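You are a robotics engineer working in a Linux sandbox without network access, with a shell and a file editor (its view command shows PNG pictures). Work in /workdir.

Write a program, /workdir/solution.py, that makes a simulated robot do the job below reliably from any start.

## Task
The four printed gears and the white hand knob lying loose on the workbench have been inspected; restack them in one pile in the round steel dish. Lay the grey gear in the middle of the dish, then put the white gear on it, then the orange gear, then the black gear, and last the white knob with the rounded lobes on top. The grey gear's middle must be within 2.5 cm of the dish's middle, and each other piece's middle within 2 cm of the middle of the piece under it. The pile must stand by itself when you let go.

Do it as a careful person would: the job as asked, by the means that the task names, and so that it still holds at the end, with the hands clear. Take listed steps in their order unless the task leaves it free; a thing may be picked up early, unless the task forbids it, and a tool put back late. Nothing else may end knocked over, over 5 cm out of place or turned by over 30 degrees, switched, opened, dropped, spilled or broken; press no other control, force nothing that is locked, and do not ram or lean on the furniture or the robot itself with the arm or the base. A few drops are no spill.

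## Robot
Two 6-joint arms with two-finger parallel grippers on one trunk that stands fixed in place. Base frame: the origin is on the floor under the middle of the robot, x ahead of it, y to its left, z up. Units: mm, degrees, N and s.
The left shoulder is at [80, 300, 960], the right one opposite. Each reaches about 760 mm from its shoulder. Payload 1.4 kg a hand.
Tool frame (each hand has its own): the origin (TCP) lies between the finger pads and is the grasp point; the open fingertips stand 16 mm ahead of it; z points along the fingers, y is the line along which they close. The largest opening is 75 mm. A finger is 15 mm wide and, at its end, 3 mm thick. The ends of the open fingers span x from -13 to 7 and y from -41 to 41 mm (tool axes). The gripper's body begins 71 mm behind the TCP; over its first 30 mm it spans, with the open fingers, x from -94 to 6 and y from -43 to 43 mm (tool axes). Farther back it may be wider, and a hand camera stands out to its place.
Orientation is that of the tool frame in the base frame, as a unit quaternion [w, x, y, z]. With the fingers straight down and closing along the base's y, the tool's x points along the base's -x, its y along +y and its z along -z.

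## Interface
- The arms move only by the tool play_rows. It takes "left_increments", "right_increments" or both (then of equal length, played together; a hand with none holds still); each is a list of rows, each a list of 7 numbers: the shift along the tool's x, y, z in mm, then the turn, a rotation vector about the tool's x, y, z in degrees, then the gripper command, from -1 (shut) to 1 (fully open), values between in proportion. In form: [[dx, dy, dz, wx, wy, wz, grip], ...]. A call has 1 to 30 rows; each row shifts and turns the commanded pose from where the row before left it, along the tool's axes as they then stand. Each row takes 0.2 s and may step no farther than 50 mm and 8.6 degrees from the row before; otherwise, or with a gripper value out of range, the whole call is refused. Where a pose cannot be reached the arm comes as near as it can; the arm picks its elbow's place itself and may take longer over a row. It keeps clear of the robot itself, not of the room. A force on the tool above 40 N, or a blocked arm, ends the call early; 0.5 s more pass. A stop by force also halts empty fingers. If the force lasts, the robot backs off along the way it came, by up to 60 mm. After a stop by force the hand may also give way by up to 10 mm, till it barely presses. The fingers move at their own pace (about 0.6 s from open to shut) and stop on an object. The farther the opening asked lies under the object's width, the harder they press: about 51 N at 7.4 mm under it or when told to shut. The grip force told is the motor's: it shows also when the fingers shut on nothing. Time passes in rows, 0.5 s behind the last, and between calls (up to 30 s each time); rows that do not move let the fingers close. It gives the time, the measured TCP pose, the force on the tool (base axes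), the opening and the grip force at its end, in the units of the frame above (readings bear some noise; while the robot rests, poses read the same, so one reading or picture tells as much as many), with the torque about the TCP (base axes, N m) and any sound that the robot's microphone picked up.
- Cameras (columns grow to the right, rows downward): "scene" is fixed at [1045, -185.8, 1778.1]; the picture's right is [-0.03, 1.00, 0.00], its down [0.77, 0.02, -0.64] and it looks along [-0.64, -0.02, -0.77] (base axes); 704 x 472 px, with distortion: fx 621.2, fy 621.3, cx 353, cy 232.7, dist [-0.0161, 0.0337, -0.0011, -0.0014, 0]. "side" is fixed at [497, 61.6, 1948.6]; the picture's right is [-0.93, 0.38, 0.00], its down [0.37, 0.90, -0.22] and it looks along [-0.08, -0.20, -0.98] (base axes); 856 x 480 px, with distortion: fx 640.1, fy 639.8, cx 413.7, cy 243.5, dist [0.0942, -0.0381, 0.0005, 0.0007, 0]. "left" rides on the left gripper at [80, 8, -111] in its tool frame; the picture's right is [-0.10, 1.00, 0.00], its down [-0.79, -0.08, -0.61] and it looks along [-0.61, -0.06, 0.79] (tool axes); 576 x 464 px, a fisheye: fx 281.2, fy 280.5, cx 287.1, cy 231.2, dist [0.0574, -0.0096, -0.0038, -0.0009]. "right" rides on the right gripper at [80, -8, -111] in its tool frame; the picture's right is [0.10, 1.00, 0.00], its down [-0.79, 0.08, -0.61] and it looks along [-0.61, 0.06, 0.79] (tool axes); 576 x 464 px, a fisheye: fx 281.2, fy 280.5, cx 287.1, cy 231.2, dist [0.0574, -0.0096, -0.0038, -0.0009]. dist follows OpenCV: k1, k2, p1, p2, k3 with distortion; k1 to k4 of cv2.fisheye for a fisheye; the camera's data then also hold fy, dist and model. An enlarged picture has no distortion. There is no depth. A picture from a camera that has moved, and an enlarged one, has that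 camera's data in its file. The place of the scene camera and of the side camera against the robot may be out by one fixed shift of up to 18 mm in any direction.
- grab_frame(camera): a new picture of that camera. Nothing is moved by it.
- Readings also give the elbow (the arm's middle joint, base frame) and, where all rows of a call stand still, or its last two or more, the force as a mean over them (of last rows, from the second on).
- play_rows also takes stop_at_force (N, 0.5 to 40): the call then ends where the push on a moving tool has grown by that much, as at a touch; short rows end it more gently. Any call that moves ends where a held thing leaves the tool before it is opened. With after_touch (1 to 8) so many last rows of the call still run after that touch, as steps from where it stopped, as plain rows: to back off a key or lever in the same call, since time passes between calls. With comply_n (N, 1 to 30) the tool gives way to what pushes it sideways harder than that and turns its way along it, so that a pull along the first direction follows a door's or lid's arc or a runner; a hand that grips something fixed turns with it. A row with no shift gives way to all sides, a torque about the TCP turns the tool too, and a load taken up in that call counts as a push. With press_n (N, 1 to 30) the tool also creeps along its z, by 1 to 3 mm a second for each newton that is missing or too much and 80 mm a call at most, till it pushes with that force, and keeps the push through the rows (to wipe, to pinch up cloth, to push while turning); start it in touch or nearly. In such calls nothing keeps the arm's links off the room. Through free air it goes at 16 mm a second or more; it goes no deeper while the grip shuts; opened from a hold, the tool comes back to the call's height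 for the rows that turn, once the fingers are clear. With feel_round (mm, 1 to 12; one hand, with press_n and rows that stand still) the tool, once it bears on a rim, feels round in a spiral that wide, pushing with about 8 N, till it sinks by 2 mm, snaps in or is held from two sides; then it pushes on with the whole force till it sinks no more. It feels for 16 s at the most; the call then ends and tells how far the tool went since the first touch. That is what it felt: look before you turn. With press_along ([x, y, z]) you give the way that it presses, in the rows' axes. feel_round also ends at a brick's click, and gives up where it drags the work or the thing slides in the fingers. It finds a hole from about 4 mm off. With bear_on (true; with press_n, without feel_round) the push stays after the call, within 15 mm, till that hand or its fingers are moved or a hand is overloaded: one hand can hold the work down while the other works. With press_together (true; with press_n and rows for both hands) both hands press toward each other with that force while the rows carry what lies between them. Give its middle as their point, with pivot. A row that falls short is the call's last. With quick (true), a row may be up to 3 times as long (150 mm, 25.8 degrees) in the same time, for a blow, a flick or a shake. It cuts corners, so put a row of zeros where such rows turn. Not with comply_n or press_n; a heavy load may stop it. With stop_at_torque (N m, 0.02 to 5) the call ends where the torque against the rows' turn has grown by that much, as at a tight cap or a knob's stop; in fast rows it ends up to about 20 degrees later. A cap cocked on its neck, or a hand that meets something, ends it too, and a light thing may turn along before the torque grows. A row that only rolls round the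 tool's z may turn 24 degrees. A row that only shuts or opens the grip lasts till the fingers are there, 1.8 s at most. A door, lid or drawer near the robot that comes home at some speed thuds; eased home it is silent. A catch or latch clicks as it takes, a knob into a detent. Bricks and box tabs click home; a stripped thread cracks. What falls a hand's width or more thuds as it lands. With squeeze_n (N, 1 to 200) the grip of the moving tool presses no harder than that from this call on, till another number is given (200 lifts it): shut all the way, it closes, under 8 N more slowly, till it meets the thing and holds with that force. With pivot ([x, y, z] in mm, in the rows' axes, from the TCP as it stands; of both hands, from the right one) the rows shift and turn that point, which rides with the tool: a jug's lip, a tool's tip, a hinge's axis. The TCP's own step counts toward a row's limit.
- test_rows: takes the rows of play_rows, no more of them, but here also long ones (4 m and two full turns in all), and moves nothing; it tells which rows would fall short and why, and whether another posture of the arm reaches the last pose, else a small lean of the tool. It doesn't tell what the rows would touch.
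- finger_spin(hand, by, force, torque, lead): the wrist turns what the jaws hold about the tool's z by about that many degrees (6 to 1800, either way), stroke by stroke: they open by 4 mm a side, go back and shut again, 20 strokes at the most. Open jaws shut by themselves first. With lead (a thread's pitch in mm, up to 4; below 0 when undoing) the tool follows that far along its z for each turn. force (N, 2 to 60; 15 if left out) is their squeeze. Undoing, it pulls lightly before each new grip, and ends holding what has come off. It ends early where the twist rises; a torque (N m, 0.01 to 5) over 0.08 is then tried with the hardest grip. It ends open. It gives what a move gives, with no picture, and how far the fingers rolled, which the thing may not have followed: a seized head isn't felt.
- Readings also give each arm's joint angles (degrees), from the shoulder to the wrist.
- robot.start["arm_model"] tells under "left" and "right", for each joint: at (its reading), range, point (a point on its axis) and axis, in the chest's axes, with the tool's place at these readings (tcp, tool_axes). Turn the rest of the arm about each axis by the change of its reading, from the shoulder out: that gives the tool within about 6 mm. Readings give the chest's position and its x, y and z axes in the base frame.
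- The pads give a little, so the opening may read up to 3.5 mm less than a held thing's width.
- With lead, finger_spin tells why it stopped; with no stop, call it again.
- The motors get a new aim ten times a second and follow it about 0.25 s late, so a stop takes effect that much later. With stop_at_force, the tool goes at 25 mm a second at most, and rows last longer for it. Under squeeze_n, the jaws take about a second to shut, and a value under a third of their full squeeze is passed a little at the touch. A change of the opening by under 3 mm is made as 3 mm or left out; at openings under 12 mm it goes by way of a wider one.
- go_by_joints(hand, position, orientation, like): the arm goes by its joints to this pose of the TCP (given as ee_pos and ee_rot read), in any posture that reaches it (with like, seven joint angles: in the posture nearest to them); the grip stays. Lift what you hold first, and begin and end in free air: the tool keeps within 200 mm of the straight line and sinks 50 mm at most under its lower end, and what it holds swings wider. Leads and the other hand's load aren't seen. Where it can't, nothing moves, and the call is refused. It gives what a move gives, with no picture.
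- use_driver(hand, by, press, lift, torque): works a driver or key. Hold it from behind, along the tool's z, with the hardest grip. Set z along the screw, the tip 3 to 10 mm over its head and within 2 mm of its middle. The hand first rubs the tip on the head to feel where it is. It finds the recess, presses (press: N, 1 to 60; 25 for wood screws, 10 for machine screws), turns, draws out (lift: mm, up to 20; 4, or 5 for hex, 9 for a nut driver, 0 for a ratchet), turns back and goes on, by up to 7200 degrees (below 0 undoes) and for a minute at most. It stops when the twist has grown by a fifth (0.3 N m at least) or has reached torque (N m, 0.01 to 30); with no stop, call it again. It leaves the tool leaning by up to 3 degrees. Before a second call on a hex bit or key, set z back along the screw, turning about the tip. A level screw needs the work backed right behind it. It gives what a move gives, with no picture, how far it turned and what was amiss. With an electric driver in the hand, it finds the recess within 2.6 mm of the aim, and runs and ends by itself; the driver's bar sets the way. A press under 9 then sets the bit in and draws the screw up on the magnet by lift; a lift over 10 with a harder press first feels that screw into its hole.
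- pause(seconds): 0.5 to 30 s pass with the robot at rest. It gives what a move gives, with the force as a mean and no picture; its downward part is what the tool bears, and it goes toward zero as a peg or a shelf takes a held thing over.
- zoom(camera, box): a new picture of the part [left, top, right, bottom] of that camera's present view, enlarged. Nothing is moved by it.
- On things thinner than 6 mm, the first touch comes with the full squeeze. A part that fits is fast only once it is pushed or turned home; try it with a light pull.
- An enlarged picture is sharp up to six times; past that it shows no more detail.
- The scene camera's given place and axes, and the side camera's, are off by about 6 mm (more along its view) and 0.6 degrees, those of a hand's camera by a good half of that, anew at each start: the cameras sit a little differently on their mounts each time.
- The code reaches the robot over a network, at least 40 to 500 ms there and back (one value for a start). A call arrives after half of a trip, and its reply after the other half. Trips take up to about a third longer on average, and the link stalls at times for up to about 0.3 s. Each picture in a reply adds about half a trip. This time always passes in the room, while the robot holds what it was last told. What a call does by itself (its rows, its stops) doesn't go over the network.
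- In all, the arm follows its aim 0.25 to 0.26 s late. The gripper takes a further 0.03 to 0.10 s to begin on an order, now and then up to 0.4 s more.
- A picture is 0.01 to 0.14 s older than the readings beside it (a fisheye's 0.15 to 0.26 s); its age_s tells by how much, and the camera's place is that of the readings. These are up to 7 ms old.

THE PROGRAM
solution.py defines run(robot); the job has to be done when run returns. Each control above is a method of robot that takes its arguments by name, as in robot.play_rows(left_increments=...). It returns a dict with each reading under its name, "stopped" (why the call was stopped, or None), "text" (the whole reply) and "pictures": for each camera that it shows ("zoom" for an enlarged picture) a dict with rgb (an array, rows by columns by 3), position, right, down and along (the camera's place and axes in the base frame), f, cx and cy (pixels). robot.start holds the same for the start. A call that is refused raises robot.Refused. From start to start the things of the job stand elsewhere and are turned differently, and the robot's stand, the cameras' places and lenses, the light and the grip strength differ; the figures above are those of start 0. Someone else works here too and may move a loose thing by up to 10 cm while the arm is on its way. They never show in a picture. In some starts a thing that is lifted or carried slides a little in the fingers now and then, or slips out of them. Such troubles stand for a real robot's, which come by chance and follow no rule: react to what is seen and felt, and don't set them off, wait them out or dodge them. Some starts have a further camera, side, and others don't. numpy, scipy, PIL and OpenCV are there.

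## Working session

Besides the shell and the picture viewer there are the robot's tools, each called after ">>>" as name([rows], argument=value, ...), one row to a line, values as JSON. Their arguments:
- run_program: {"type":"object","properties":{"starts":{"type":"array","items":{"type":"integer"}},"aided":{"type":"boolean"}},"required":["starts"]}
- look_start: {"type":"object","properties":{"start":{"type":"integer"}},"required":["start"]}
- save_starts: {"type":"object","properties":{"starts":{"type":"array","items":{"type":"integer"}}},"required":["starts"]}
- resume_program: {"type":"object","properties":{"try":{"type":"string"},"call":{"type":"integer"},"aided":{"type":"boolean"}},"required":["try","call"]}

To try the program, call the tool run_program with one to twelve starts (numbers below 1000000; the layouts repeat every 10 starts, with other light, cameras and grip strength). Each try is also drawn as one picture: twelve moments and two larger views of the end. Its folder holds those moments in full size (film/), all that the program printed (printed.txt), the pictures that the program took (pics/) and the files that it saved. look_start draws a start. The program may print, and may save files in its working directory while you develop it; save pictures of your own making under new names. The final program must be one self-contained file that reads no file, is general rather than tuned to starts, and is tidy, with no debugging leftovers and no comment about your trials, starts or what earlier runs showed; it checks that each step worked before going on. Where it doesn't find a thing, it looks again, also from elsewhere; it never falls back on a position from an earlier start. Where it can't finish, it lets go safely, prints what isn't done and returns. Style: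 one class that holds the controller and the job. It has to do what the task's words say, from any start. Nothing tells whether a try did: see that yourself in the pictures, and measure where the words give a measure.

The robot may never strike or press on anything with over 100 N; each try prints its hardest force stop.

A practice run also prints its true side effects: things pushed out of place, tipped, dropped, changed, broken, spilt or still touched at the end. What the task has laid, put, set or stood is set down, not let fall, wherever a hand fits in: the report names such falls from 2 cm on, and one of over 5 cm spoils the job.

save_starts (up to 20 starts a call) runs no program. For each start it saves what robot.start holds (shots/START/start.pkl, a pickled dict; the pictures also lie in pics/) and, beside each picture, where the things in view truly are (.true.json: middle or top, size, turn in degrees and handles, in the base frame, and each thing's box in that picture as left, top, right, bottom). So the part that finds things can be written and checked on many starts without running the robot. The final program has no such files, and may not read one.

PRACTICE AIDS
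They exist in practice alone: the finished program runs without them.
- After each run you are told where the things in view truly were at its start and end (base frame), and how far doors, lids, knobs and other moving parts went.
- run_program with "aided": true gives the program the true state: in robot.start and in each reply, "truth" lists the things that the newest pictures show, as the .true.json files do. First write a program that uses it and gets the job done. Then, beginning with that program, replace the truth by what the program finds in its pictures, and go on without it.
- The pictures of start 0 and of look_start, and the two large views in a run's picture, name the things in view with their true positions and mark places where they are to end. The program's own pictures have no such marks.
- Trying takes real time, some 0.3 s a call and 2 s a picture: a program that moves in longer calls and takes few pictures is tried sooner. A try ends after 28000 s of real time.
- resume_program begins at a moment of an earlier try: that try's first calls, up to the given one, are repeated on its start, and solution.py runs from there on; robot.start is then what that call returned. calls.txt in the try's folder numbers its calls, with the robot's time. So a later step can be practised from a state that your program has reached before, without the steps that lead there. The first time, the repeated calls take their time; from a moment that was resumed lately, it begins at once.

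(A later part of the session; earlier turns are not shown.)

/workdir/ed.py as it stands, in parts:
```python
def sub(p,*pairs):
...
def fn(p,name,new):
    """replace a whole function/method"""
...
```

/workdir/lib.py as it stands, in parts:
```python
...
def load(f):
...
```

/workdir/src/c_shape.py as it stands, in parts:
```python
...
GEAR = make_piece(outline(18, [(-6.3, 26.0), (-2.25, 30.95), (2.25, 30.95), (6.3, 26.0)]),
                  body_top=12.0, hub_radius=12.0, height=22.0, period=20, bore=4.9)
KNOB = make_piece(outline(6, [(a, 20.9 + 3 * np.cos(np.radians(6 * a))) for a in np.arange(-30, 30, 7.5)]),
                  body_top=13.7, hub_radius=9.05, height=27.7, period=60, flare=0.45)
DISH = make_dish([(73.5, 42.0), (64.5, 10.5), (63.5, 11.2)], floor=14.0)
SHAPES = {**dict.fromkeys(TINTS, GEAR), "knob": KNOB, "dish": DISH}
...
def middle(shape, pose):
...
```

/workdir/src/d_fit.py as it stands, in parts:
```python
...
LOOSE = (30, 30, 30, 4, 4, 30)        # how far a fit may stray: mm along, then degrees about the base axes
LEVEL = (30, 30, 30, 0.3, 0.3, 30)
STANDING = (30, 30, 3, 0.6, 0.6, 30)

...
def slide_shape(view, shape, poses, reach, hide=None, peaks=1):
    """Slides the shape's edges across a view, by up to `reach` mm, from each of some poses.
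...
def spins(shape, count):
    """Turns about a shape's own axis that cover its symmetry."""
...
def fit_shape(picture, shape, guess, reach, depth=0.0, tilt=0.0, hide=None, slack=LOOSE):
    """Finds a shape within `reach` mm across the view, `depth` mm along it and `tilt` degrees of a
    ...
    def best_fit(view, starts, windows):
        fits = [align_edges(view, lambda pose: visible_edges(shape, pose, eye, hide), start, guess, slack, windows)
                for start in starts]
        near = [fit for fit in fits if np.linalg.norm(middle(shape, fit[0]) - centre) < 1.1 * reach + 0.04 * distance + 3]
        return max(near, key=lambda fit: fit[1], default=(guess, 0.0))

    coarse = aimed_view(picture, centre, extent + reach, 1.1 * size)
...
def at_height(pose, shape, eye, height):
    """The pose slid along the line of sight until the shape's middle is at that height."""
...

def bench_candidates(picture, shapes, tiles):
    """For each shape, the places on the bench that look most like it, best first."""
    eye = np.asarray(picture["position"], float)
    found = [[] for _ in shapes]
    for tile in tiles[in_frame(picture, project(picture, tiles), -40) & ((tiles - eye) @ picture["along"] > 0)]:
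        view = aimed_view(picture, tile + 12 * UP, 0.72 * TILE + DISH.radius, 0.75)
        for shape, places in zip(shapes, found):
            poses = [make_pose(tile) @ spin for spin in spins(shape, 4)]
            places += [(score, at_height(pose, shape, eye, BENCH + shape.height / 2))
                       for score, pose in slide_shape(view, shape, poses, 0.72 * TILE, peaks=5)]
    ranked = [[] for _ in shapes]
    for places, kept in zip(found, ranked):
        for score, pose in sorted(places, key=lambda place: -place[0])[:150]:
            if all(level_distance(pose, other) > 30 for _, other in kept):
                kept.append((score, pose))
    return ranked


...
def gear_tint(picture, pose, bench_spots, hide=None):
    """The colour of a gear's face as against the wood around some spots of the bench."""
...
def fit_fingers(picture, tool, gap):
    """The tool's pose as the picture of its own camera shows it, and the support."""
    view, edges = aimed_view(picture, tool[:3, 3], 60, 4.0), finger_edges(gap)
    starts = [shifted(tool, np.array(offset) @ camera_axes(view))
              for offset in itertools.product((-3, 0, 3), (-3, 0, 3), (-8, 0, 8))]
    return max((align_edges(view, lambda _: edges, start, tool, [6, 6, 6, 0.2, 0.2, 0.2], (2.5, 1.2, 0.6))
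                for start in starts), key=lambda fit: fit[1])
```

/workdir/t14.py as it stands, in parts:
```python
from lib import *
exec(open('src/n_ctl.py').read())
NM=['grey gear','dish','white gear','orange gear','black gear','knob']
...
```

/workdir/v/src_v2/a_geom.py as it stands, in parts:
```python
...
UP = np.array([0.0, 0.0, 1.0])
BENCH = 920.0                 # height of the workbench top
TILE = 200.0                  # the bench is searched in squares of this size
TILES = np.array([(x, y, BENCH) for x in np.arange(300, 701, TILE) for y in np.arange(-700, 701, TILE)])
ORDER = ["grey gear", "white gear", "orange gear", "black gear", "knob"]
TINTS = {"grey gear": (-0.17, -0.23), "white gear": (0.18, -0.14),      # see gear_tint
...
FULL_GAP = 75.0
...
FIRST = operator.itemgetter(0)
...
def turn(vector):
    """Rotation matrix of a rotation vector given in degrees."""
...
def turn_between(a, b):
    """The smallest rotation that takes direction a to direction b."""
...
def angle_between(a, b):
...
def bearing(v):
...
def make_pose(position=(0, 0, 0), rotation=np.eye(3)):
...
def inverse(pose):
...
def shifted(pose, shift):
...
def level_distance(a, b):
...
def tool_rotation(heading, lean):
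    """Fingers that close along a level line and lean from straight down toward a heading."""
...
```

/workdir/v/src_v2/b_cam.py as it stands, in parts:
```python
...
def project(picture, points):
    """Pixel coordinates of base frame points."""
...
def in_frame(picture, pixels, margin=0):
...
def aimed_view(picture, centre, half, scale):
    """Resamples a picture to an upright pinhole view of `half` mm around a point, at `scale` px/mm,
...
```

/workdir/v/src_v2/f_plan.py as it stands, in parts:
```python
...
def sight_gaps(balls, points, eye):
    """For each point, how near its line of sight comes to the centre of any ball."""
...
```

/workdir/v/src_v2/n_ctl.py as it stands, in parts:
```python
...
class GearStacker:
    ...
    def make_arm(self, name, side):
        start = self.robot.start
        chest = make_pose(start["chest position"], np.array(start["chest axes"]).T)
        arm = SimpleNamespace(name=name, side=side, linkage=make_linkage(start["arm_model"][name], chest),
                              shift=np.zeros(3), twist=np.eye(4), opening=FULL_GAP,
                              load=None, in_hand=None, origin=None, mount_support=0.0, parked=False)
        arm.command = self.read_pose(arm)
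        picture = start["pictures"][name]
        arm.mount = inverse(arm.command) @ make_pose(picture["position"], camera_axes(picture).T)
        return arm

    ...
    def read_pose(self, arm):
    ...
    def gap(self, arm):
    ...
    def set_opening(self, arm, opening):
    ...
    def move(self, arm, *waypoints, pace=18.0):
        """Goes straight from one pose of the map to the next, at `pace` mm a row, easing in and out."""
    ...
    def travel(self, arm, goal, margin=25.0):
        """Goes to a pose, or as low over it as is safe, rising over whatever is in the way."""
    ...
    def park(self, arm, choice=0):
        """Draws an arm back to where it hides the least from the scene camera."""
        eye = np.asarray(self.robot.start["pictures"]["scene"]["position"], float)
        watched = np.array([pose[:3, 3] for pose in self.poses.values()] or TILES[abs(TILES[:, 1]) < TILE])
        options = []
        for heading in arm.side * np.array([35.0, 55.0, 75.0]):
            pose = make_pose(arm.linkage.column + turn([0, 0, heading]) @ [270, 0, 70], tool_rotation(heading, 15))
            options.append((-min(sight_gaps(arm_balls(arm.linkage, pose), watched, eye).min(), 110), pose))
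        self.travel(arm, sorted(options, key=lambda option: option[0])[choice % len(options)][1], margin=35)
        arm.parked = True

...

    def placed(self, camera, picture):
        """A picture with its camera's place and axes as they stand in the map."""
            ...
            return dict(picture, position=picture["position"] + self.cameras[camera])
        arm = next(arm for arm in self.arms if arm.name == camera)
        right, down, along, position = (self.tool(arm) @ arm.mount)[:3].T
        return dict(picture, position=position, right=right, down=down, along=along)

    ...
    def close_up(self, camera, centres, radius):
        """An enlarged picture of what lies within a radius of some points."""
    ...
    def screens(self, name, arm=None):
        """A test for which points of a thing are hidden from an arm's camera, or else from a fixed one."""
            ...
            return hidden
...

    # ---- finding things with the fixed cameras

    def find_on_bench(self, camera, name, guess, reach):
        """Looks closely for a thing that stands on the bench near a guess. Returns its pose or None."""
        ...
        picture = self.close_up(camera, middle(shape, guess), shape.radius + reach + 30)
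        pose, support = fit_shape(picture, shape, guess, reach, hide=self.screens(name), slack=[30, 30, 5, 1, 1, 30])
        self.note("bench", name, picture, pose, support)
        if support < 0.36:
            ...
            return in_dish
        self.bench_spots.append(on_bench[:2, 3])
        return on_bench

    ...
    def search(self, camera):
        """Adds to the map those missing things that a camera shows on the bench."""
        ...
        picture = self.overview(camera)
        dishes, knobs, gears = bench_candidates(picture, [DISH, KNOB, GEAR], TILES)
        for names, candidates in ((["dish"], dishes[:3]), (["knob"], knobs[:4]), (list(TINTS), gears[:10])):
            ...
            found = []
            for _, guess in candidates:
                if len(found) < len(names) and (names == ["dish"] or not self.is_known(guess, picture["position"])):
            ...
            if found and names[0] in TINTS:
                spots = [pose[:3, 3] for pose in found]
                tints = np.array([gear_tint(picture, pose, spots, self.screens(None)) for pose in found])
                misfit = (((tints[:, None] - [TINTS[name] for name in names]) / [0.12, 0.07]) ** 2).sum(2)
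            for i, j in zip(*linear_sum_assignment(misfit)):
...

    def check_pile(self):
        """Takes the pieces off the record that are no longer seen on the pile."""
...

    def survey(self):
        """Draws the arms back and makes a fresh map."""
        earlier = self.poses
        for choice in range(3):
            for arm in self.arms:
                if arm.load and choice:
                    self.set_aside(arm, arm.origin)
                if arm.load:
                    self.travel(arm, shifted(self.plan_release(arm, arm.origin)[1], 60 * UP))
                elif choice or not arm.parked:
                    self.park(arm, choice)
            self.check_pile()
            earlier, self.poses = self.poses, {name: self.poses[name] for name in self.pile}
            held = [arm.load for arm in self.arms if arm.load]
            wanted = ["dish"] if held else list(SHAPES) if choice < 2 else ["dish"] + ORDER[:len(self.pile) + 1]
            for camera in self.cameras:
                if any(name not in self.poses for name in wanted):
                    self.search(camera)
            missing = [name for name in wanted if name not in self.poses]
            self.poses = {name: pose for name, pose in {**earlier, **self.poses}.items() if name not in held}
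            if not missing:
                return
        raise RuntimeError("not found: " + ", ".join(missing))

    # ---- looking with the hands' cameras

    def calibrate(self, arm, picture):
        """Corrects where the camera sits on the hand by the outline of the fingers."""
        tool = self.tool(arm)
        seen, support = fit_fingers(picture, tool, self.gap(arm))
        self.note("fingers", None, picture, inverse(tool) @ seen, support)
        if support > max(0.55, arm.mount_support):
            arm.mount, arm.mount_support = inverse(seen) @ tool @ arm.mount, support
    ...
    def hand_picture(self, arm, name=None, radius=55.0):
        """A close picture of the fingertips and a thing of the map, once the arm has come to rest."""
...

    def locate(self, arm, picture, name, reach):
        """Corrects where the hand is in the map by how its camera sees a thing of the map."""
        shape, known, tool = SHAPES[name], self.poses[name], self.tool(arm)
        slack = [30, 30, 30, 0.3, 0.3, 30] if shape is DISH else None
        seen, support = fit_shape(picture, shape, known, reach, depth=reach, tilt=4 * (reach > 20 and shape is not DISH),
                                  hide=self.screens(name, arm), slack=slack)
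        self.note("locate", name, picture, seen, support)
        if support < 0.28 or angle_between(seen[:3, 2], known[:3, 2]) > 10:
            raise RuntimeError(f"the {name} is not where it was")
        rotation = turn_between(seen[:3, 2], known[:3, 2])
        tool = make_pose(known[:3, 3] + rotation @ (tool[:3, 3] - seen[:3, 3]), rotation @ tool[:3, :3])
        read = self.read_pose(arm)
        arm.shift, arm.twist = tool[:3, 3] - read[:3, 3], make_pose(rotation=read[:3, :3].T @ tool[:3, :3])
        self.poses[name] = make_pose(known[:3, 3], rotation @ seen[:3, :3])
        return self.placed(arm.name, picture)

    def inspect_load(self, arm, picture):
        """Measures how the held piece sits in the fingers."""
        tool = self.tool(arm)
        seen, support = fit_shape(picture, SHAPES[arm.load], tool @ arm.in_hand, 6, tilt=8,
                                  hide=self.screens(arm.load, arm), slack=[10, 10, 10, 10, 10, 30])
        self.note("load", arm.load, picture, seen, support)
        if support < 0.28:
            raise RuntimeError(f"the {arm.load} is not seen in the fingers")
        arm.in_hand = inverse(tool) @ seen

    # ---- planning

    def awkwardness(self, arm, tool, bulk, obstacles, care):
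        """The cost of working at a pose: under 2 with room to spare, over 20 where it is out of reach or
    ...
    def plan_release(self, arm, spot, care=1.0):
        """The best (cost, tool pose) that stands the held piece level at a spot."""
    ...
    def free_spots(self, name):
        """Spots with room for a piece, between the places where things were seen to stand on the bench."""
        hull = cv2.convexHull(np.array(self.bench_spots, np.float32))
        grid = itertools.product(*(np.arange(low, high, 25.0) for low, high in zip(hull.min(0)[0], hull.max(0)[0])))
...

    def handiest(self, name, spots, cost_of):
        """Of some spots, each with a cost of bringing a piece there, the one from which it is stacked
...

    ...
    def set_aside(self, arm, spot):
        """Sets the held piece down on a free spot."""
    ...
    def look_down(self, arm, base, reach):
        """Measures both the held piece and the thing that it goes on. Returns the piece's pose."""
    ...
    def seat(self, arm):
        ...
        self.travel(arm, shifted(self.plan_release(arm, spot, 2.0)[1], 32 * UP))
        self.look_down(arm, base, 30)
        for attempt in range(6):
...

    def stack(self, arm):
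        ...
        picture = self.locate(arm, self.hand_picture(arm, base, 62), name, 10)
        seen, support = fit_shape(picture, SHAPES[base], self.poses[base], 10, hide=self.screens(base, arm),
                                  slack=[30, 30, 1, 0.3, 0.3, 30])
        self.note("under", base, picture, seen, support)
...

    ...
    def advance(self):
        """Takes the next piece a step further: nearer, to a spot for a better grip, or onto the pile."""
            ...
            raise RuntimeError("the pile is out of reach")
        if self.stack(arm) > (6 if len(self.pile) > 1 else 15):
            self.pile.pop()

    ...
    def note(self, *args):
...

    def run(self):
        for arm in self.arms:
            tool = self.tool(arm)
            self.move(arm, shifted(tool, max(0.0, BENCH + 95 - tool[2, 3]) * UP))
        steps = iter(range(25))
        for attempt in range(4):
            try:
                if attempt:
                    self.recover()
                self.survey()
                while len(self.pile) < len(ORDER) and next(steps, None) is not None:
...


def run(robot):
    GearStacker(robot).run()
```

```bash
cd /workdir && grep -E ' (fingers|load|grip|move left) ' runs/012_start11/log.txt | cut -c1-150; grep -h ' fingers ' runs/012_*/log.txt | cut -c1-60 | paste - - - - -
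```

```text
1 2   move left [ 397.4  300.5 1015. ] err [12.3 -0.1 -0.5 -0.  -3.6 -0.2]
3 8   move left [ 281.3  454.9 1030.1] err [-0.1 -0.5 -2.1 -0.4  0.7 -0. ]
14 26 fingers None [ 2.5  0.1 -1.2] 0.84  
26 38 grip grey gear [14.8 -0.3 26. ] 0.85  
31 44 load grey gear [541.8 -26.  933. ] 0.56 inhand [ 4.1  0.2 12.9] tilt [-0.5  0.6] gap 22.8 #9
34 49 load grey gear [419.7  87.2 965.2] 0.41 inhand [ 4.4 -0.1 12.5] tilt [-1.6  0.4] gap 22.8 #11
38 53 load grey gear [415.5  83.7 944.6] 0.5 inhand [ 4.4 -0.1 12.8] tilt [-2.1  1.5] gap 22.8 #13
44 59 load grey gear [414.4  88.6 934.4] 0.48 inhand [ 4.2  0.1 13. ] tilt [-0.6  1.1] gap 22.8 #15
52 70 fingers None [0.  0.  0.5] 0.71  
62 80 grip white gear [17.6  0.8 22.7] 0.8  
66 84 load white gear [600.   42.4 929. ] 0.57 inhand [ 4.7  0.2 11.4] tilt [ 0.1 -0.1] gap 22.3 #21
69 91 load white gear [422.   88.4 978.4] 0.47 inhand [ 4.8  0.  10.9] tilt [-1.4  1.6] gap 22.3 #23
73 96 load white gear [413.9  88.7 964.3] 0.55 inhand [ 4.8 -0.  11. ] tilt [-1.5  1. ] gap 22.3 #25
80 102 load white gear [416.3  91.3 956.1] 0.54 inhand [ 4.8  0.  11.1] tilt [-0.6 -0.6] gap 22.3 #27
88 122   move left [ 563.   200.1 1003.5] err [-1.5  3.2  1.5  0.1 -0.2  0.6]
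90 123 fingers None [-6.6 -5.6  9.7] 0.41  
91 126   move left [563.  200.1 984.5] err [ 0.2  0.9 -1.3 -0.4  0.   0.1]
92 127   move left [563.  200.1 970.5] err [ 0.7  0.8 -1.8 -0.4  0.3  0. ]
101 134 grip orange gear [13.6  0.6 26.8] 0.8  
106 139 load orange gear [562.9 193.4 933.5] 0.66 inhand [ 4.1 -6.7 12.7] tilt [0.  0.8] gap 22.3 #33
107 144   move left [ 415.5   99.6 1039.7] err [ 2.7  0.3 -5.1  0.1  0.5  0.1]
109 145 load orange gear [ 421.6   95.  1004.1] 0.62 inhand [ 3.8 -6.8 13.3] tilt [0.7 0.7] gap 22.3 #35
110 147   move left [ 415.1  100.  1032. ] err [ 1.1  1.1 -6.9  0.7  1.2  0.1]
111 148   move left [ 415.1  100.  1026. ] err [ 0.8  1.1 -5.   0.5  1.   0.1]
113 150 load orange gear [414.9  93.9 991.2] 0.62 inhand [ 3.9 -6.8 13. ] tilt [0.4 0.9] gap 22.3 #37
119 155 load orange gear [414.6  91.2 978.1] 0.6 inhand [ 4.  -6.7 12.9] tilt [0.  0.5] gap 22.3 #39
125 167   move left [ 281.3  454.9 1030.1] err [-0.3 -2.  -1.2 -0.  -0.3  0. ]
129 176 fingers None [-0.1  0.   0.8] 0.72  
139 187 grip black gear [18.5 -0.3 21.3] 0.75  
143 191 load black gear [ 704.2 -142.5  932.6] 0.54 inhand [ 5.6  0.1 10.2] tilt [-0.3  0.1] gap 22.6 #45
146 200 load black gear [ 427.7   85.1 1019. ] 0.48 inhand [ 5.5  0.1 10.3] tilt [-1.6  0.8] gap 22.6 #47
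150 204 load black gear [ 414.5   89.3 1009.9] 0.49 inhand [ 5.5  0.1 10.3] tilt [-1.1  1. ] gap 22.6 #49
156 210 load black gear [ 414.4   91.9 1000. ] 0.5 inhand [ 5.7  0.1 10. ] tilt [-0.7  0.7] gap 22.6 #51
164 231   move left [ 674.3  223.9 1003.7] err [-0.2  1.9  5.4 -0.2 -0.3  0.5]
166 232 fingers None [ 2.9 -2.8 -8. ] 0.38  
167 235   move left [674.3 223.9 988.7] err [ 0.3  0.1 -9.5 -0.3  1.1  0.1]
168 236   move left [674.3 223.9 974.7] err [ -0.7   0.6 -10.3  -0.3   1.1   0.1]
176 242 grip knob [17.9  1.2 23.8] 0.95  
180 246 load knob [678.3 217.1 931.6] 0.57 inhand [ 4.4 -6.6 13.6] tilt [0.1 1.9] gap 17.7 #57
181 253   move left [ 410.8  102.3 1082.6] err [ 2.7  0.1 -3.9  0.1  0.3  0.1]
183 254 load knob [ 421.8   98.1 1051.1] 0.48 inhand [ 2.7 -6.6 16.3] tilt [ 1.6 -0.5] gap 17.7 #59
184 257   move left [ 408.6  103.9 1075.2] err [ 0.7  1.3 -4.7  0.9  0.8  0.2]
185 258   move left [ 408.6  103.9 1069.2] err [ 0.1  1.2 -5.5  1.   1.   0. ]
187 259 load knob [ 411.8   93.5 1034.1] 0.52 inhand [ 3.1 -7.7 16. ] tilt [0.4 3.6] gap 17.7 #61
193 265 load knob [ 411.8   93.1 1021.6] 0.45 inhand [ 4.9 -8.2 13.6] tilt [1.3 2.2] gap 17.7 #63
200 272 load knob [ 414.9   92.  1021.7] 0.5 inhand [ 5.  -8.2 13.6] tilt [1.4 1.6] gap 17.7 #65
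206 284   move left [ 281.3  454.9 1030.1] err [-0.  -0.8 -2.   0.  -0.2 -0.1]
15 30 fingers None [-0.  -2.8  3.9] 0.84  	55 90 fingers None [-0.1 -3.  -0. ] 0.57  	90 137 fingers None [-0.  -0.1 -1.2] 0.74  	136 201 fingers None [-0.1 -0.1  0.6] 0.75  	189 277 fingers None [ 0.1  0.1 -0.3] 0.66  
14 26 fingers None [ 2.5  0.1 -1.2] 0.84  	52 70 fingers None [0.  0.  0.5] 0.71  	90 123 fingers None [-6.6 -5.6  9.7] 0.41  	129 176 fingers None [-0.1  0.   0.8] 0.72  	166 232 fingers None [ 2.9 -2.8 -8. ] 0.38  
14 23 fingers None [-2.9 -2.3 -0.6] 0.92  	50 66 fingers None [-0.1  0.   0.1] 0.89  	86 111 fingers None [ 0.  -0.   0.2] 0.81  	121 155 fingers None [-0.  -0.   0.2] 0.71  	163 209 fingers None [ 0.  -0.  -0.1] 0.87  
14 26 fingers None [-1.6  1.6  0.4] 0.82  	50 72 fingers None [-0.2 -0.   0.5] 0.6  	88 122 fingers None [ 0.1  0.1 -0. ] 0.85  	122 168 fingers None [-0.  -0.   0.2] 0.6  	157 216 fingers None [-0.   0.1 -0. ] 0.6  
15 22 fingers None [-2.  -2.2  1. ] 0.87  	52 64 fingers None [-0.1 -0.1  0.2] 0.89  	89 108 fingers None [ 0.3 -0.   0.1] 0.86  	130 159 fingers None [-0.1 -0.   0.6] 0.61  	169 206 fingers None [ 0.1 -0.1  0.1] 0.73  
14 24 fingers None [ 2.5 -2.1 -3.1] 0.82  	14 28 fingers None [-5.4  0.7  3. ] 0.88  	51 87 fingers None [ 0.2  0.  -0.3] 0.84  	88 148 fingers None [ 0.  -0.   0.1] 0.79  	106 184 fingers None [ 0.1 -0.1  0.3] 0.87  
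141 241 fingers None [ 0.2 -0.  -0.2] 0.7  	180 306 fingers None [-0.2  0.1  0.4] 0.79  	14 28 fingers None [ 0.2  1.  -2.6] 0.86  	52 78 fingers None [ 0.  -0.1 -0.1] 0.75  	87 124 fingers None [ 0.1 -0.1  0.1] 0.86  
124 175 fingers None [-0.  -0.1  0.2] 0.74  	166 240 fingers None [-3.  -2.2  3.9] 0.65  			
```

```bash
cd /workdir && python3 show.py 012_start11 54 55 56 57 59 65 && cp v/m.png v/m1.png && python3 show.py 012_start5 57 58 60 62 64 68 70 71 && python3 -c "
import cv2,numpy as np
cv2.imwrite('v/m.png',np.vstack([cv2.imread('v/m1.png'),cv2.imread('v/m.png')]))"
```

```text
(no output)
```

View /workdir/v/m.png

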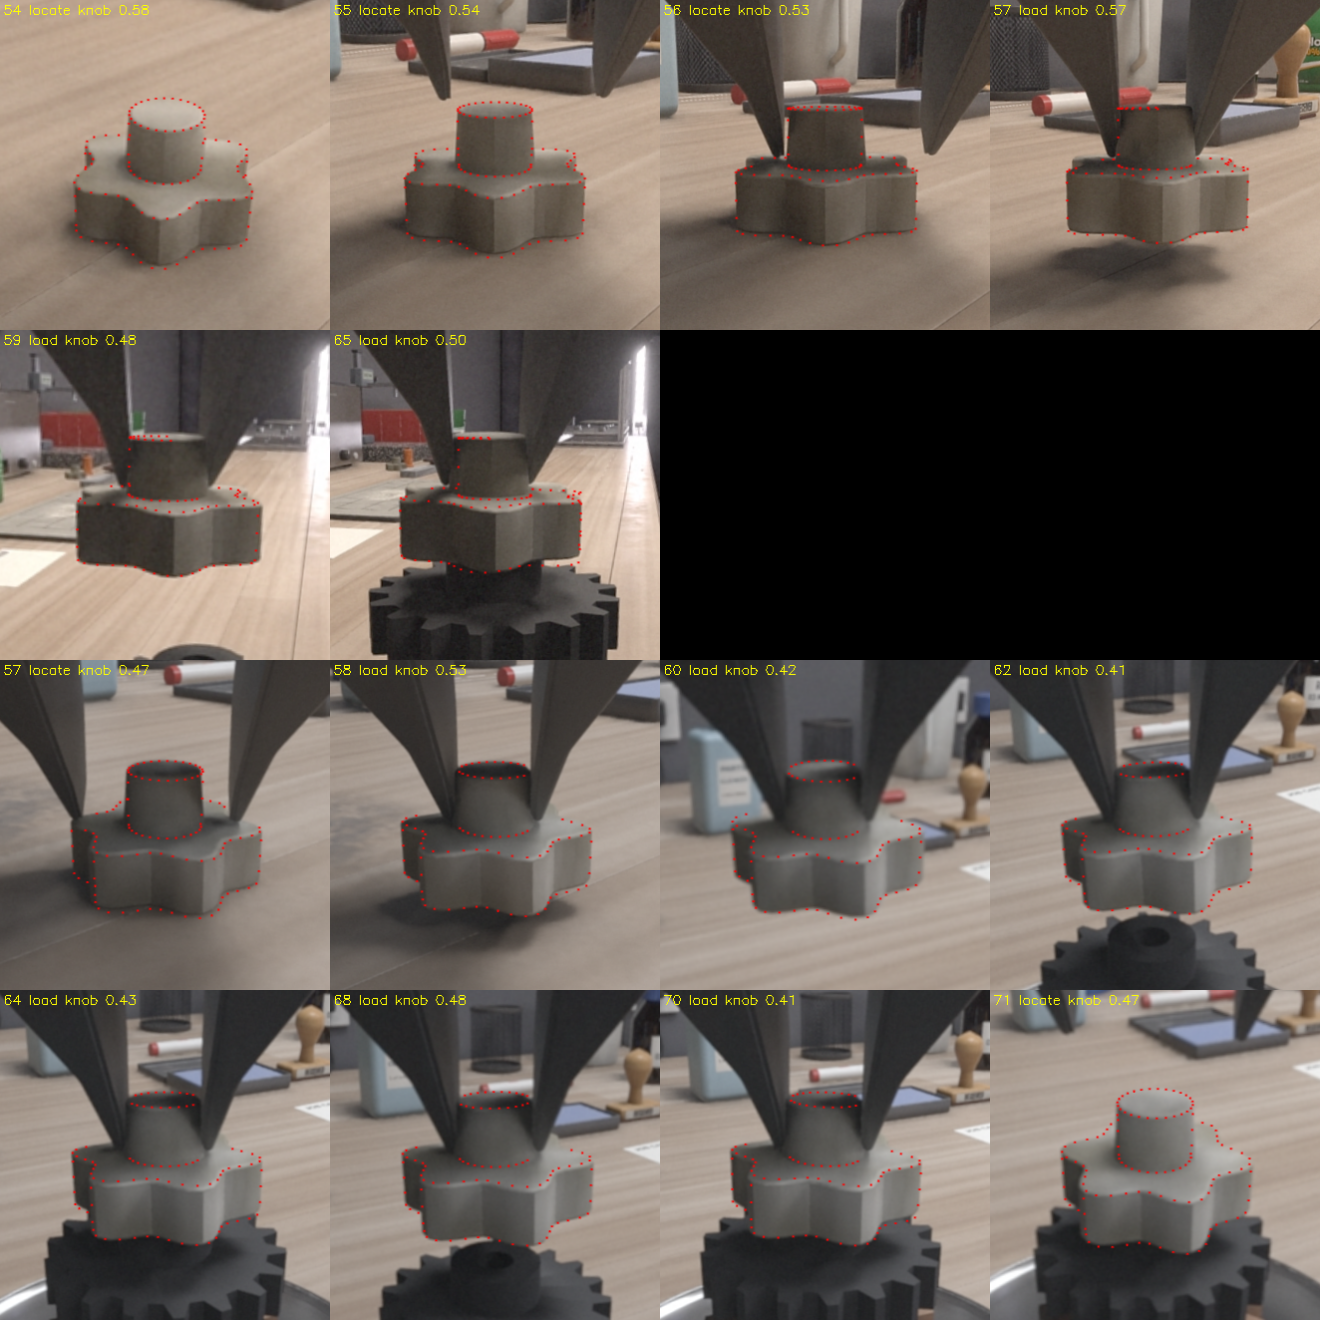

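```bash
cd /workdir && sed -n 345,362p src/n_ctl.py && python3 - <<'E'
from ed import *
sub('d_fit.py','''        near = [fit for fit in fits if np.linalg.norm(middle(shape, fit[0]) - centre) < 1.1 * reach + 0.04 * distance + 3]
        return max(near, key=lambda fit: fit[1], default=(guess, 0.0))
''','''        strays = np.array([np.linalg.norm(middle(shape, pose) - centre) for pose, _ in fits])
        supports = np.array([support for _, support in fits]) * (strays < 1.1 * reach + 0.04 * distance + 3)
        best = np.argmax(supports - 0.008 * np.minimum(strays, 5))
        return fits[best][0], supports[best]
''','itertools.product((-3, 0, 3), (-3, 0, 3), (-8, 0, 8))','itertools.product(range(-9, 10, 3), range(-9, 10, 3), (-8, 0, 8))',
'STANDING = (30, 30, 3, 0.6, 0.6, 30)','STANDING = (30, 30, 5, 1, 1, 30)')
fn('d_fit.py','bench_candidates','''
def bench_candidates(picture, shapes):
    """For each shape, the poses on the bench that look most like it, best first. The bench is searched
    in tiles that are small enough for a shape to look alike all over them."""
    eye = np.asarray(picture["position"], float)
    size = min(200.0, (eye[2] - BENCH) / 4)
    tiles = bench_grid(size)
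    found = [[] for _ in shapes]
    for tile in tiles[in_frame(picture, project(picture, tiles), -40) & ((tiles - eye) @ picture["along"] > 0)]:
        view = aimed_view(picture, tile + 12 * UP, 0.72 * size + DISH.radius, 0.75)
        for shape, places in zip(shapes, found):
            poses = [make_pose(tile) @ spin for spin in spins(shape, 4)]
            places += [(score, at_height(pose, shape, eye, BENCH + shape.height / 2))
                       for score, pose in slide_shape(view, shape, poses, 0.72 * size, peaks=int(size / 40))]
    ranked = [[] for _ in shapes]
    for places, kept in zip(found, ranked):
        for _, pose in sorted(places, key=FIRST, reverse=True)[:150]:
            if all(level_distance(pose, other) > 30 for other in kept):
                kept.append(pose)
    return ranked
''')
sub('d_fit.py','def bench_candidates(','''def bench_grid(size):
    """The middles of squares that cover the part of the bench within the arms' reach."""
    axes = [np.linspace(low, high, 2 * round((high - low) / size) + 1)[1::2] for low, high in WORK_AREA]
    return np.array(list(itertools.product(*axes, [BENCH])))


def bench_candidates(''')
sub('a_geom.py','''TILE = 200.0                  # the bench is searched in squares of this size
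TILES = np.array([(x, y, BENCH) for x in np.arange(300, 701, TILE) for y in np.arange(-700, 701, TILE)])
''','''WORK_AREA = ((220, 820), (-800, 800))                                   # x and y range that is searched
''')
C='n_ctl.py'
sub(C,'shift=np.zeros(3), twist=np.eye(4), opening=FULL_GAP,','shift=np.zeros(3), doubted_shift=np.zeros(3), twist=np.eye(4), opening=FULL_GAP,',
'''        watched = np.array([pose[:3, 3] for pose in self.poses.values()] or TILES[abs(TILES[:, 1]) < TILE])
''','''        watched = np.array([pose[:3, 3] for pose in self.poses.values()] or bench_grid(200) * [1, 0.15, 1])
''',
'''        arm = next(arm for arm in self.arms if arm.name == camera)
        right, down''','''        arm = self.arm_of(camera)
        right, down''',
'''    def placed(self''','''    def arm_of(self, camera):
        return next((arm for arm in self.arms if arm.name == camera), None)

    def placed(self''',
'    # ---- finding things with the fixed cameras','    # ---- making the map',
'''        pose, support = fit_shape(picture, shape, guess, reach, hide=self.screens(name), slack=[30, 30, 5, 1, 1, 30])
''','''        pose, support = fit_shape(picture, shape, guess, reach, hide=self.screens(name, self.arm_of(camera)), slack=STANDING)
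''',
'bench_candidates(picture, [DISH, KNOB, GEAR], TILES)','bench_candidates(picture, [DISH, KNOB, GEAR])',
'for _, guess in candidates:','for guess in candidates:',
'''                spots = [pose[:3, 3] for pose in found]
                tints = np.array([gear_tint(picture, pose, spots, self.screens(None)) for pose in found])
''','''                spots, hide = [pose[:3, 3] for pose in found], self.screens(None, self.arm_of(camera))
                tints = np.array([gear_tint(picture, pose, spots, hide) for pose in found])
''',
'''hide=self.screens(base, arm),
                                  slack=[30, 30, 1, 0.3, 0.3, 30])''','''hide=self.screens(base, arm), slack=LEVEL)''',
'(6 if len(self.pile) > 1 else 15)','(7 if len(self.pile) > 1 else 15)')
fn(C,'check_pile','''
    def is_on_pile(self, camera, name):
        shape, known = SHAPES[name], self.poses[name]
        picture = self.close_up(camera, middle(shape, known), 70)
        pose, support = fit_shape(picture, shape, known, 8, hide=self.screens(name), slack=STANDING)
        self.note("pile", name, picture, pose, support)
        aside = sight_gaps(middle(shape, known)[None], middle(shape, pose)[None], picture["position"])[0]
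        self.note("aside", name, None, pose, aside)
        return support > 0.3 and aside < 9

    def check_pile(self):
        """Follows the pile if its dish was moved, and strikes off the pieces that are no longer seen on it."""
        dish = self.find_on_bench("scene", "dish", self.poses["dish"], 100)
        if dish is not None and level_distance(dish, self.poses["dish"]) > 8:
            shift = (dish - self.poses["dish"])[:3, 3]
            self.poses.update({name: shifted(self.poses[name], shift) for name in ["dish"] + self.pile})
        while self.pile and not any(self.is_on_pile(camera, self.pile[-1]) for camera in self.cameras):
            del self.poses[self.pile.pop()]

    def look_out(self, arm, target):
        """Raises a hand to where its camera overlooks the bench toward a point."""
        heading = bearing(target - arm.linkage.column)
        arm.opening = FULL_GAP
        self.travel(arm, make_pose(arm.linkage.column + turn([0, 0, heading]) @ [380, 0, 230], tool_rotation(heading, 25)))
        self.calibrate(arm, self.hand_picture(arm, radius=75))
''')
fn(C,'survey','''
    def survey(self):
        """Draws the arms back and makes a fresh map. For what is missing it looks again: with the other
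        cameras, and with the arms elsewhere."""
        for choice in range(3):
            for arm in self.arms:
                if arm.load and choice:
                    self.set_aside(arm, self.resting_spot(arm))
                if arm.load:
                    self.travel(arm, shifted(self.plan_release(arm, self.resting_spot(arm))[1], 45 * UP))
                elif choice or not arm.parked:
                    self.park(arm, choice)
            if self.pile:
                self.check_pile()
            earlier, self.poses = self.poses, {name: self.poses[name] for name in self.pile + ["dish"] * bool(self.pile)}
            held = [arm.load for arm in self.arms if arm.load]
            wanted = {"dish", *([] if held else ORDER if choice < 2 else ORDER[:len(self.pile) + 1])}
            for camera in self.cameras:
                if wanted - set(self.poses):
                    self.search(camera)
            target = np.mean(self.bench_spots or bench_grid(200), 0)
            for arm in sorted(self.arms, key=lambda arm: -arm.side * target[1]):
                if wanted - set(self.poses) and choice == 1:
                    self.look_out(arm, target)
                    self.search(arm.name)
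                    self.park(arm, choice)
            missing = wanted - set(self.poses)
            self.poses = {name: pose for name, pose in {**earlier, **self.poses}.items() if name not in held}
            if not missing:
                return
        raise RuntimeError("not found: " + ", ".join(missing))
''')
sub(C,'self.bench_spots.append(on_bench[:2, 3])','self.bench_spots.append(on_bench[:3, 3])',
'cv2.convexHull(np.array(self.bench_spots, np.float32))','cv2.convexHull(np.float32([spot[:2] for spot in self.bench_spots]))')
fn(C,'locate','''
    def locate(self, arm, picture, name, reach):
        """Corrects where the hand is in the map by how its camera sees a thing of the map. A large
        correction rather means that the thing was moved: it counts only when a new map bears it out."""
        shape, known, tool, read = SHAPES[name], self.poses[name], self.tool(arm), self.read_pose(arm)
        seen, support = fit_shape(picture, shape, known, reach, depth=reach, tilt=4 * (reach > 20 and shape is not DISH),
                                  hide=self.screens(name, arm), slack=LEVEL if shape is DISH else LOOSE)
        self.note("locate", name, picture, seen, support)
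        if support < 0.28 or angle_between(seen[:3, 2], known[:3, 2]) > 10:
            raise RuntimeError(f"the {name} is not where it was")
        rotation = turn_between(seen[:3, 2], known[:3, 2])
        shift = known[:3, 3] + rotation @ (tool - seen)[:3, 3] - read[:3, 3]
        if np.linalg.norm(shift - arm.shift) > 30 and np.linalg.norm(shift - arm.doubted_shift) > 12:
            arm.doubted_shift = shift
            raise RuntimeError(f"the {name} seems to have been moved")
        arm.shift, arm.twist = shift, make_pose(rotation=read[:3, :3].T @ rotation @ tool[:3, :3])
        self.poses[name] = make_pose(known[:3, 3], rotation @ seen[:3, :3])
        return self.placed(arm.name, picture)
''')
fn(C,'inspect_load','''
    def inspect_load(self, arm, picture):
        """Measures how the held piece sits in the fingers, searching wider if it has slid."""
        tool = self.tool(arm)
        for reach, tilt, needed in ((6, 4, 0.42), (14, 32, 0.3)):
            seen, support = fit_shape(picture, SHAPES[arm.load], tool @ arm.in_hand, reach, reach, tilt,
                                      hide=self.screens(arm.load, arm))
            self.note("load", arm.load, picture, seen, support)
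            if support > needed:
                arm.in_hand = inverse(tool) @ seen
                return
        raise RuntimeError(f"the {arm.load} is not seen in the fingers")
''')
sub(C,'''    def handiest(self''','''    def resting_spot(self, arm):
        """A free spot for the held piece, near to where it was taken from."""
        spots = sorted(self.free_spots(arm.load), key=lambda spot: np.linalg.norm(spot - arm.origin))
        return min(spots[:8], key=lambda spot: self.plan_release(arm, spot)[0], default=arm.origin)

    def handiest(self''','self.look_down(arm, base, 30)','self.look_down(arm, base, 36)')
fn(C,'recover','''
    def lift_hands(self):
        """Lifts the hands clear of the bench, with nothing in them but a piece that is still held."""
        self.reading = self.robot.pause(seconds=1.0)
        for arm in self.arms:
            if arm.load and self.gap(arm) < 8:
                print(f"The {arm.load} slipped out of the fingers.")
                arm.load = None
            if not arm.load and self.gap(arm) > arm.opening + 8:
                self.set_opening(arm, min(FULL_GAP, self.gap(arm) + 12))
            if not arm.parked:
                self.move(arm, shifted(self.tool(arm), max(10.0, BENCH + 95 - self.tool(arm)[2, 3]) * UP))

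    def work(self):
        """Surveys the bench and stacks what is left. Tells whether the survey showed the finished pile."""
        self.survey()
        if self.pile == ORDER:
            return True
        for _ in range(2 * len(ORDER)):
            if self.pile != ORDER:
                self.advance()
        return False

    def withdraw(self):
        for arm in self.arms:
            if arm.load:
                self.set_aside(arm, self.resting_spot(arm))
            self.park(arm)
        return True

    def persist(self, step, attempts):
        """Repeats a step, each time from lifted hands, until it tells that it is done."""
        for _ in range(attempts):
            try:
                self.lift_hands()
                if step():
                    return True
            except (RuntimeError, self.robot.Refused) as setback:
                print(f"Setback: {setback}.")
                self.note("setback", None, None, None, 0)
        return False
''')
s=open('src/n_ctl.py').read();a=s.index('    def run(self):');b=s.index('def run(robot)')
s=s[:a]+'''    def run(self):
        if self.persist(self.work, 10):
            print("Done: the pile stands in the dish.")
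            return
        self.persist(self.withdraw, 2)
        left = ORDER[len(self.pile):]
        print("Not done: " + (f"still to be stacked: {', '.join(left)}." if left else "the last check of the pile."))


'''+s[b:];open('src/n_ctl.py','w').write(s)
E
./build.sh; cat t14.py | head -30; grep -n "bench_candidates\|TILES" t*.py | head
```

```text
        points = apply(tool, bulk)
        return (care * 10 / max(stretch, 1.0) + tightness(stretch, 5) + tightness(travel_left - 2, 5)
                + tightness(clearance(points, obstacles), 11) + tightness(points[bulk[:, 2] < -40, 2].min() - BENCH, 7))

    def best_heading(self, arm, spot, tool_at, bulk, obstacles, care=1.0):
        """The best (cost, tool pose) of those that `tool_at(heading)` gives around the way to a spot."""
        best = np.inf, None
        for offset in (0, -12, 12, -24, 24, -36, 36, -48, 48, -60, 60, -75, 75):
            if (offset / 70) ** 2 < best[0]:
                tool = tool_at(bearing(spot - arm.linkage.column) + offset)
                cost = self.awkwardness(arm, tool, bulk, obstacles, care) + (offset / 70) ** 2
                best = min(best, (cost, tool), key=FIRST)
        return best

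    def grip_options(self, name, pose, care=1.0, leave_out=()):
        """For each arm and lean, the best (cost, tool pose) for holding a piece at a pose by its hub."""
        shape, frame, obstacles = SHAPES[name], unspun(pose), self.obstacles(name, *leave_out)
        return {(arm.name, lean): self.best_heading(
1364 solution.py
from lib import *
exec(open('src/n_ctl.py').read())
NM=['grey gear','dish','white gear','orange gear','black gear','knob']
def setup(st):
    S=pickle.load(open(f'shots/{st}/start.pkl','rb'));g=GearStacker(SimpleNamespace(start=S))
    tr=[t for t in json.load(open(f'shots/{st}/pics/000_side.true.json'))['things'] if t['name'][:5] in('print','scrap')]
    g.poses={n:make_pose([*t['centre'][:2],920]) for n,t in zip(NM,tr)};g.bench_spots=[p[:2,3] for p in g.poses.values()];return g
def sim(g):
    out='';ok=True
    for k in range(10):
        if len(g.pile)==5: return out,ok
        n=ORDER[len(g.pile)];spot=g.pile_top()[1];c,a,T=g.plan_grip(n,g.arms)
        if c>IMPOSSIBLE/2:
            c2,a,T=g.plan_press(n,g.arms);sp=g.plan_slide(n,a,T) if c2<5*IMPOSSIBLE else None
            out+=f" | {n[:2]} DRAG({c:.0f}) {a.name[0]} {c2:.1f} l{angle_between(T[:3,2],-UP):.0f} r{np.linalg.norm((g.poses[n][:3,3]-a.linkage.column)[:2]):.0f} {None if sp is None else (sp-g.poses[n][:3,3])[:2].round()}"
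            if sp is None: return out,False
            g.poses[n]=make_pose(sp);continue
        a.load=n;a.in_hand=inverse(T)@g.poses.pop(n);d=g.plan_release(a,spot,2)[0]
        out+=f" | {a.name[0]} {c:.1f}/{d:.1f} l{angle_between(T[:3,2],-UP):.0f} h{wrap(bearing(T[:3,2])-bearing(T[:3,3]-a.linkage.column)):.0f}"
        if d>min(g.stacking_costs(n).values())+REGRIP_COST:
            c,sp=g.handiest(n,g.free_spots(n),lambda s:g.plan_release(a,s)[0])
            if c<d: g.poses[n]=make_pose(sp);a.load=None;out+=' RELAY';continue
        a.load=None
        if d>IMPOSSIBLE: return out,False
        g.poses[n]=make_pose(spot);g.pile.append(n)
    return out,False
if __name__=='__main__':
  if len(sys.argv)<2:
    for st in range(10):
        t0=time.time();print(st,*sim(setup(st)),round(time.time()-t0,1))
t9.py:9:        R=bench_candidates(s['pictures'][cam],[GEAR,KNOB,DISH],tiles)
```

```bash
cd /workdir && cat > t21.py <<'E'
from lib import *
NM=['grey gear','dish','white gear','orange gear','black gear','knob']
for d in sorted(glob.glob('shots/*'),key=lambda d:int(d[6:])%10):
    S=pickle.load(open(d+'/start.pkl','rb'));o=d[6:]
    for cam in('scene',):
        tr=[t for t in json.load(open(f'{d}/pics/000_side.true.json'))['things'] if t['name'][:5] in('print','scrap')]
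        R=dict(zip('dkg',bench_candidates(S['pictures'][cam],[DISH,KNOB,GEAR])))
        r=[next((i for i,p in enumerate(R[{'dish':'d','knob':'k'}.get(n,'g')]) if np.linalg.norm(p[:2,3]-t['centre'][:2])<38),-1) for n,t in zip(NM,tr)]
        o+=f' {r}'
    print(o,end=' | ')
E
time python3 t21.py
```

```text
120 [3, 0, 1, 2, 0, 0] | 0 [2, 0, 1, 3, 0, 0] | 10 [1, 0, 2, 3, 0, 0] | 2130 [3, 0, 2, 1, 0, 0] | 3231 [1, 0, 3, 2, 0, 0] | 11 [1, 0, 3, 2, 0, 0] | 221 [2, 0, 1, 3, 0, 0] | 1 [1, 0, 2, 6, 0, 0] | 2 [3, 0, 2, 1, 0, 0] | 4332 [1, 0, 3, 2, 0, 0] | 322 [1, 0, 2, 5, 0, 0] | 12 [3, 0, 0, 1, 2, 0] | 3 [2, 0, 3, 1, 0, 0] | 423 [3, 0, 1, 2, 0, 0] | 13 [3, 0, 1, 0, 2, 0] | 5433 [3, 0, 0, 1, 2, 0] | 14 [0, 0, 3, 1, -1, 0] | 524 [1, 0, 2, 3, 0, 0] | 4 [2, 0, 0, 3, 1, 0] | 6534 [2, 0, 1, 3, 0, 0] | 7635 [0, 0, 1, 3, 2, 0] | 5 [2, 0, 3, 1, 0, 0] | 625 [1, 0, 2, 3, 0, 0] | 15 [3, 0, 1, 0, 2, 0] | 726 [2, 0, 0, 3, 1, 0] | 6 [3, 0, 2, 0, 1, 0] | 8736 [0, 0, 3, 1, 2, 0] | 16 [3, 0, 2, 1, 0, 0] | 827 [3, 0, 2, 1, 0, 0] | 17 [2, 0, 3, 1, 0, 0] | 9837 [1, 0, 3, 0, 2, 0] | 7 [1, 0, 0, 3, 2, 0] | 8 [3, 0, 0, 2, 1, 0] | 928 [3, 0, 0, 2, 1, 0] | 18 [1, 0, 3, 2, 0, 0] | 10938 [0, 1, 3, 2, 1, 0] | 1029 [2, 0, 1, 3, 0, 0] | 9 [0, 0, 2, 3, 1, 0] | 19 [2, 0, 1, 3, 0, 0] | 11039 [1, 0, 4, 2, 0, 0] | 
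real	1m46.184s
user	1m46.180s
sys	0m0.447s
```

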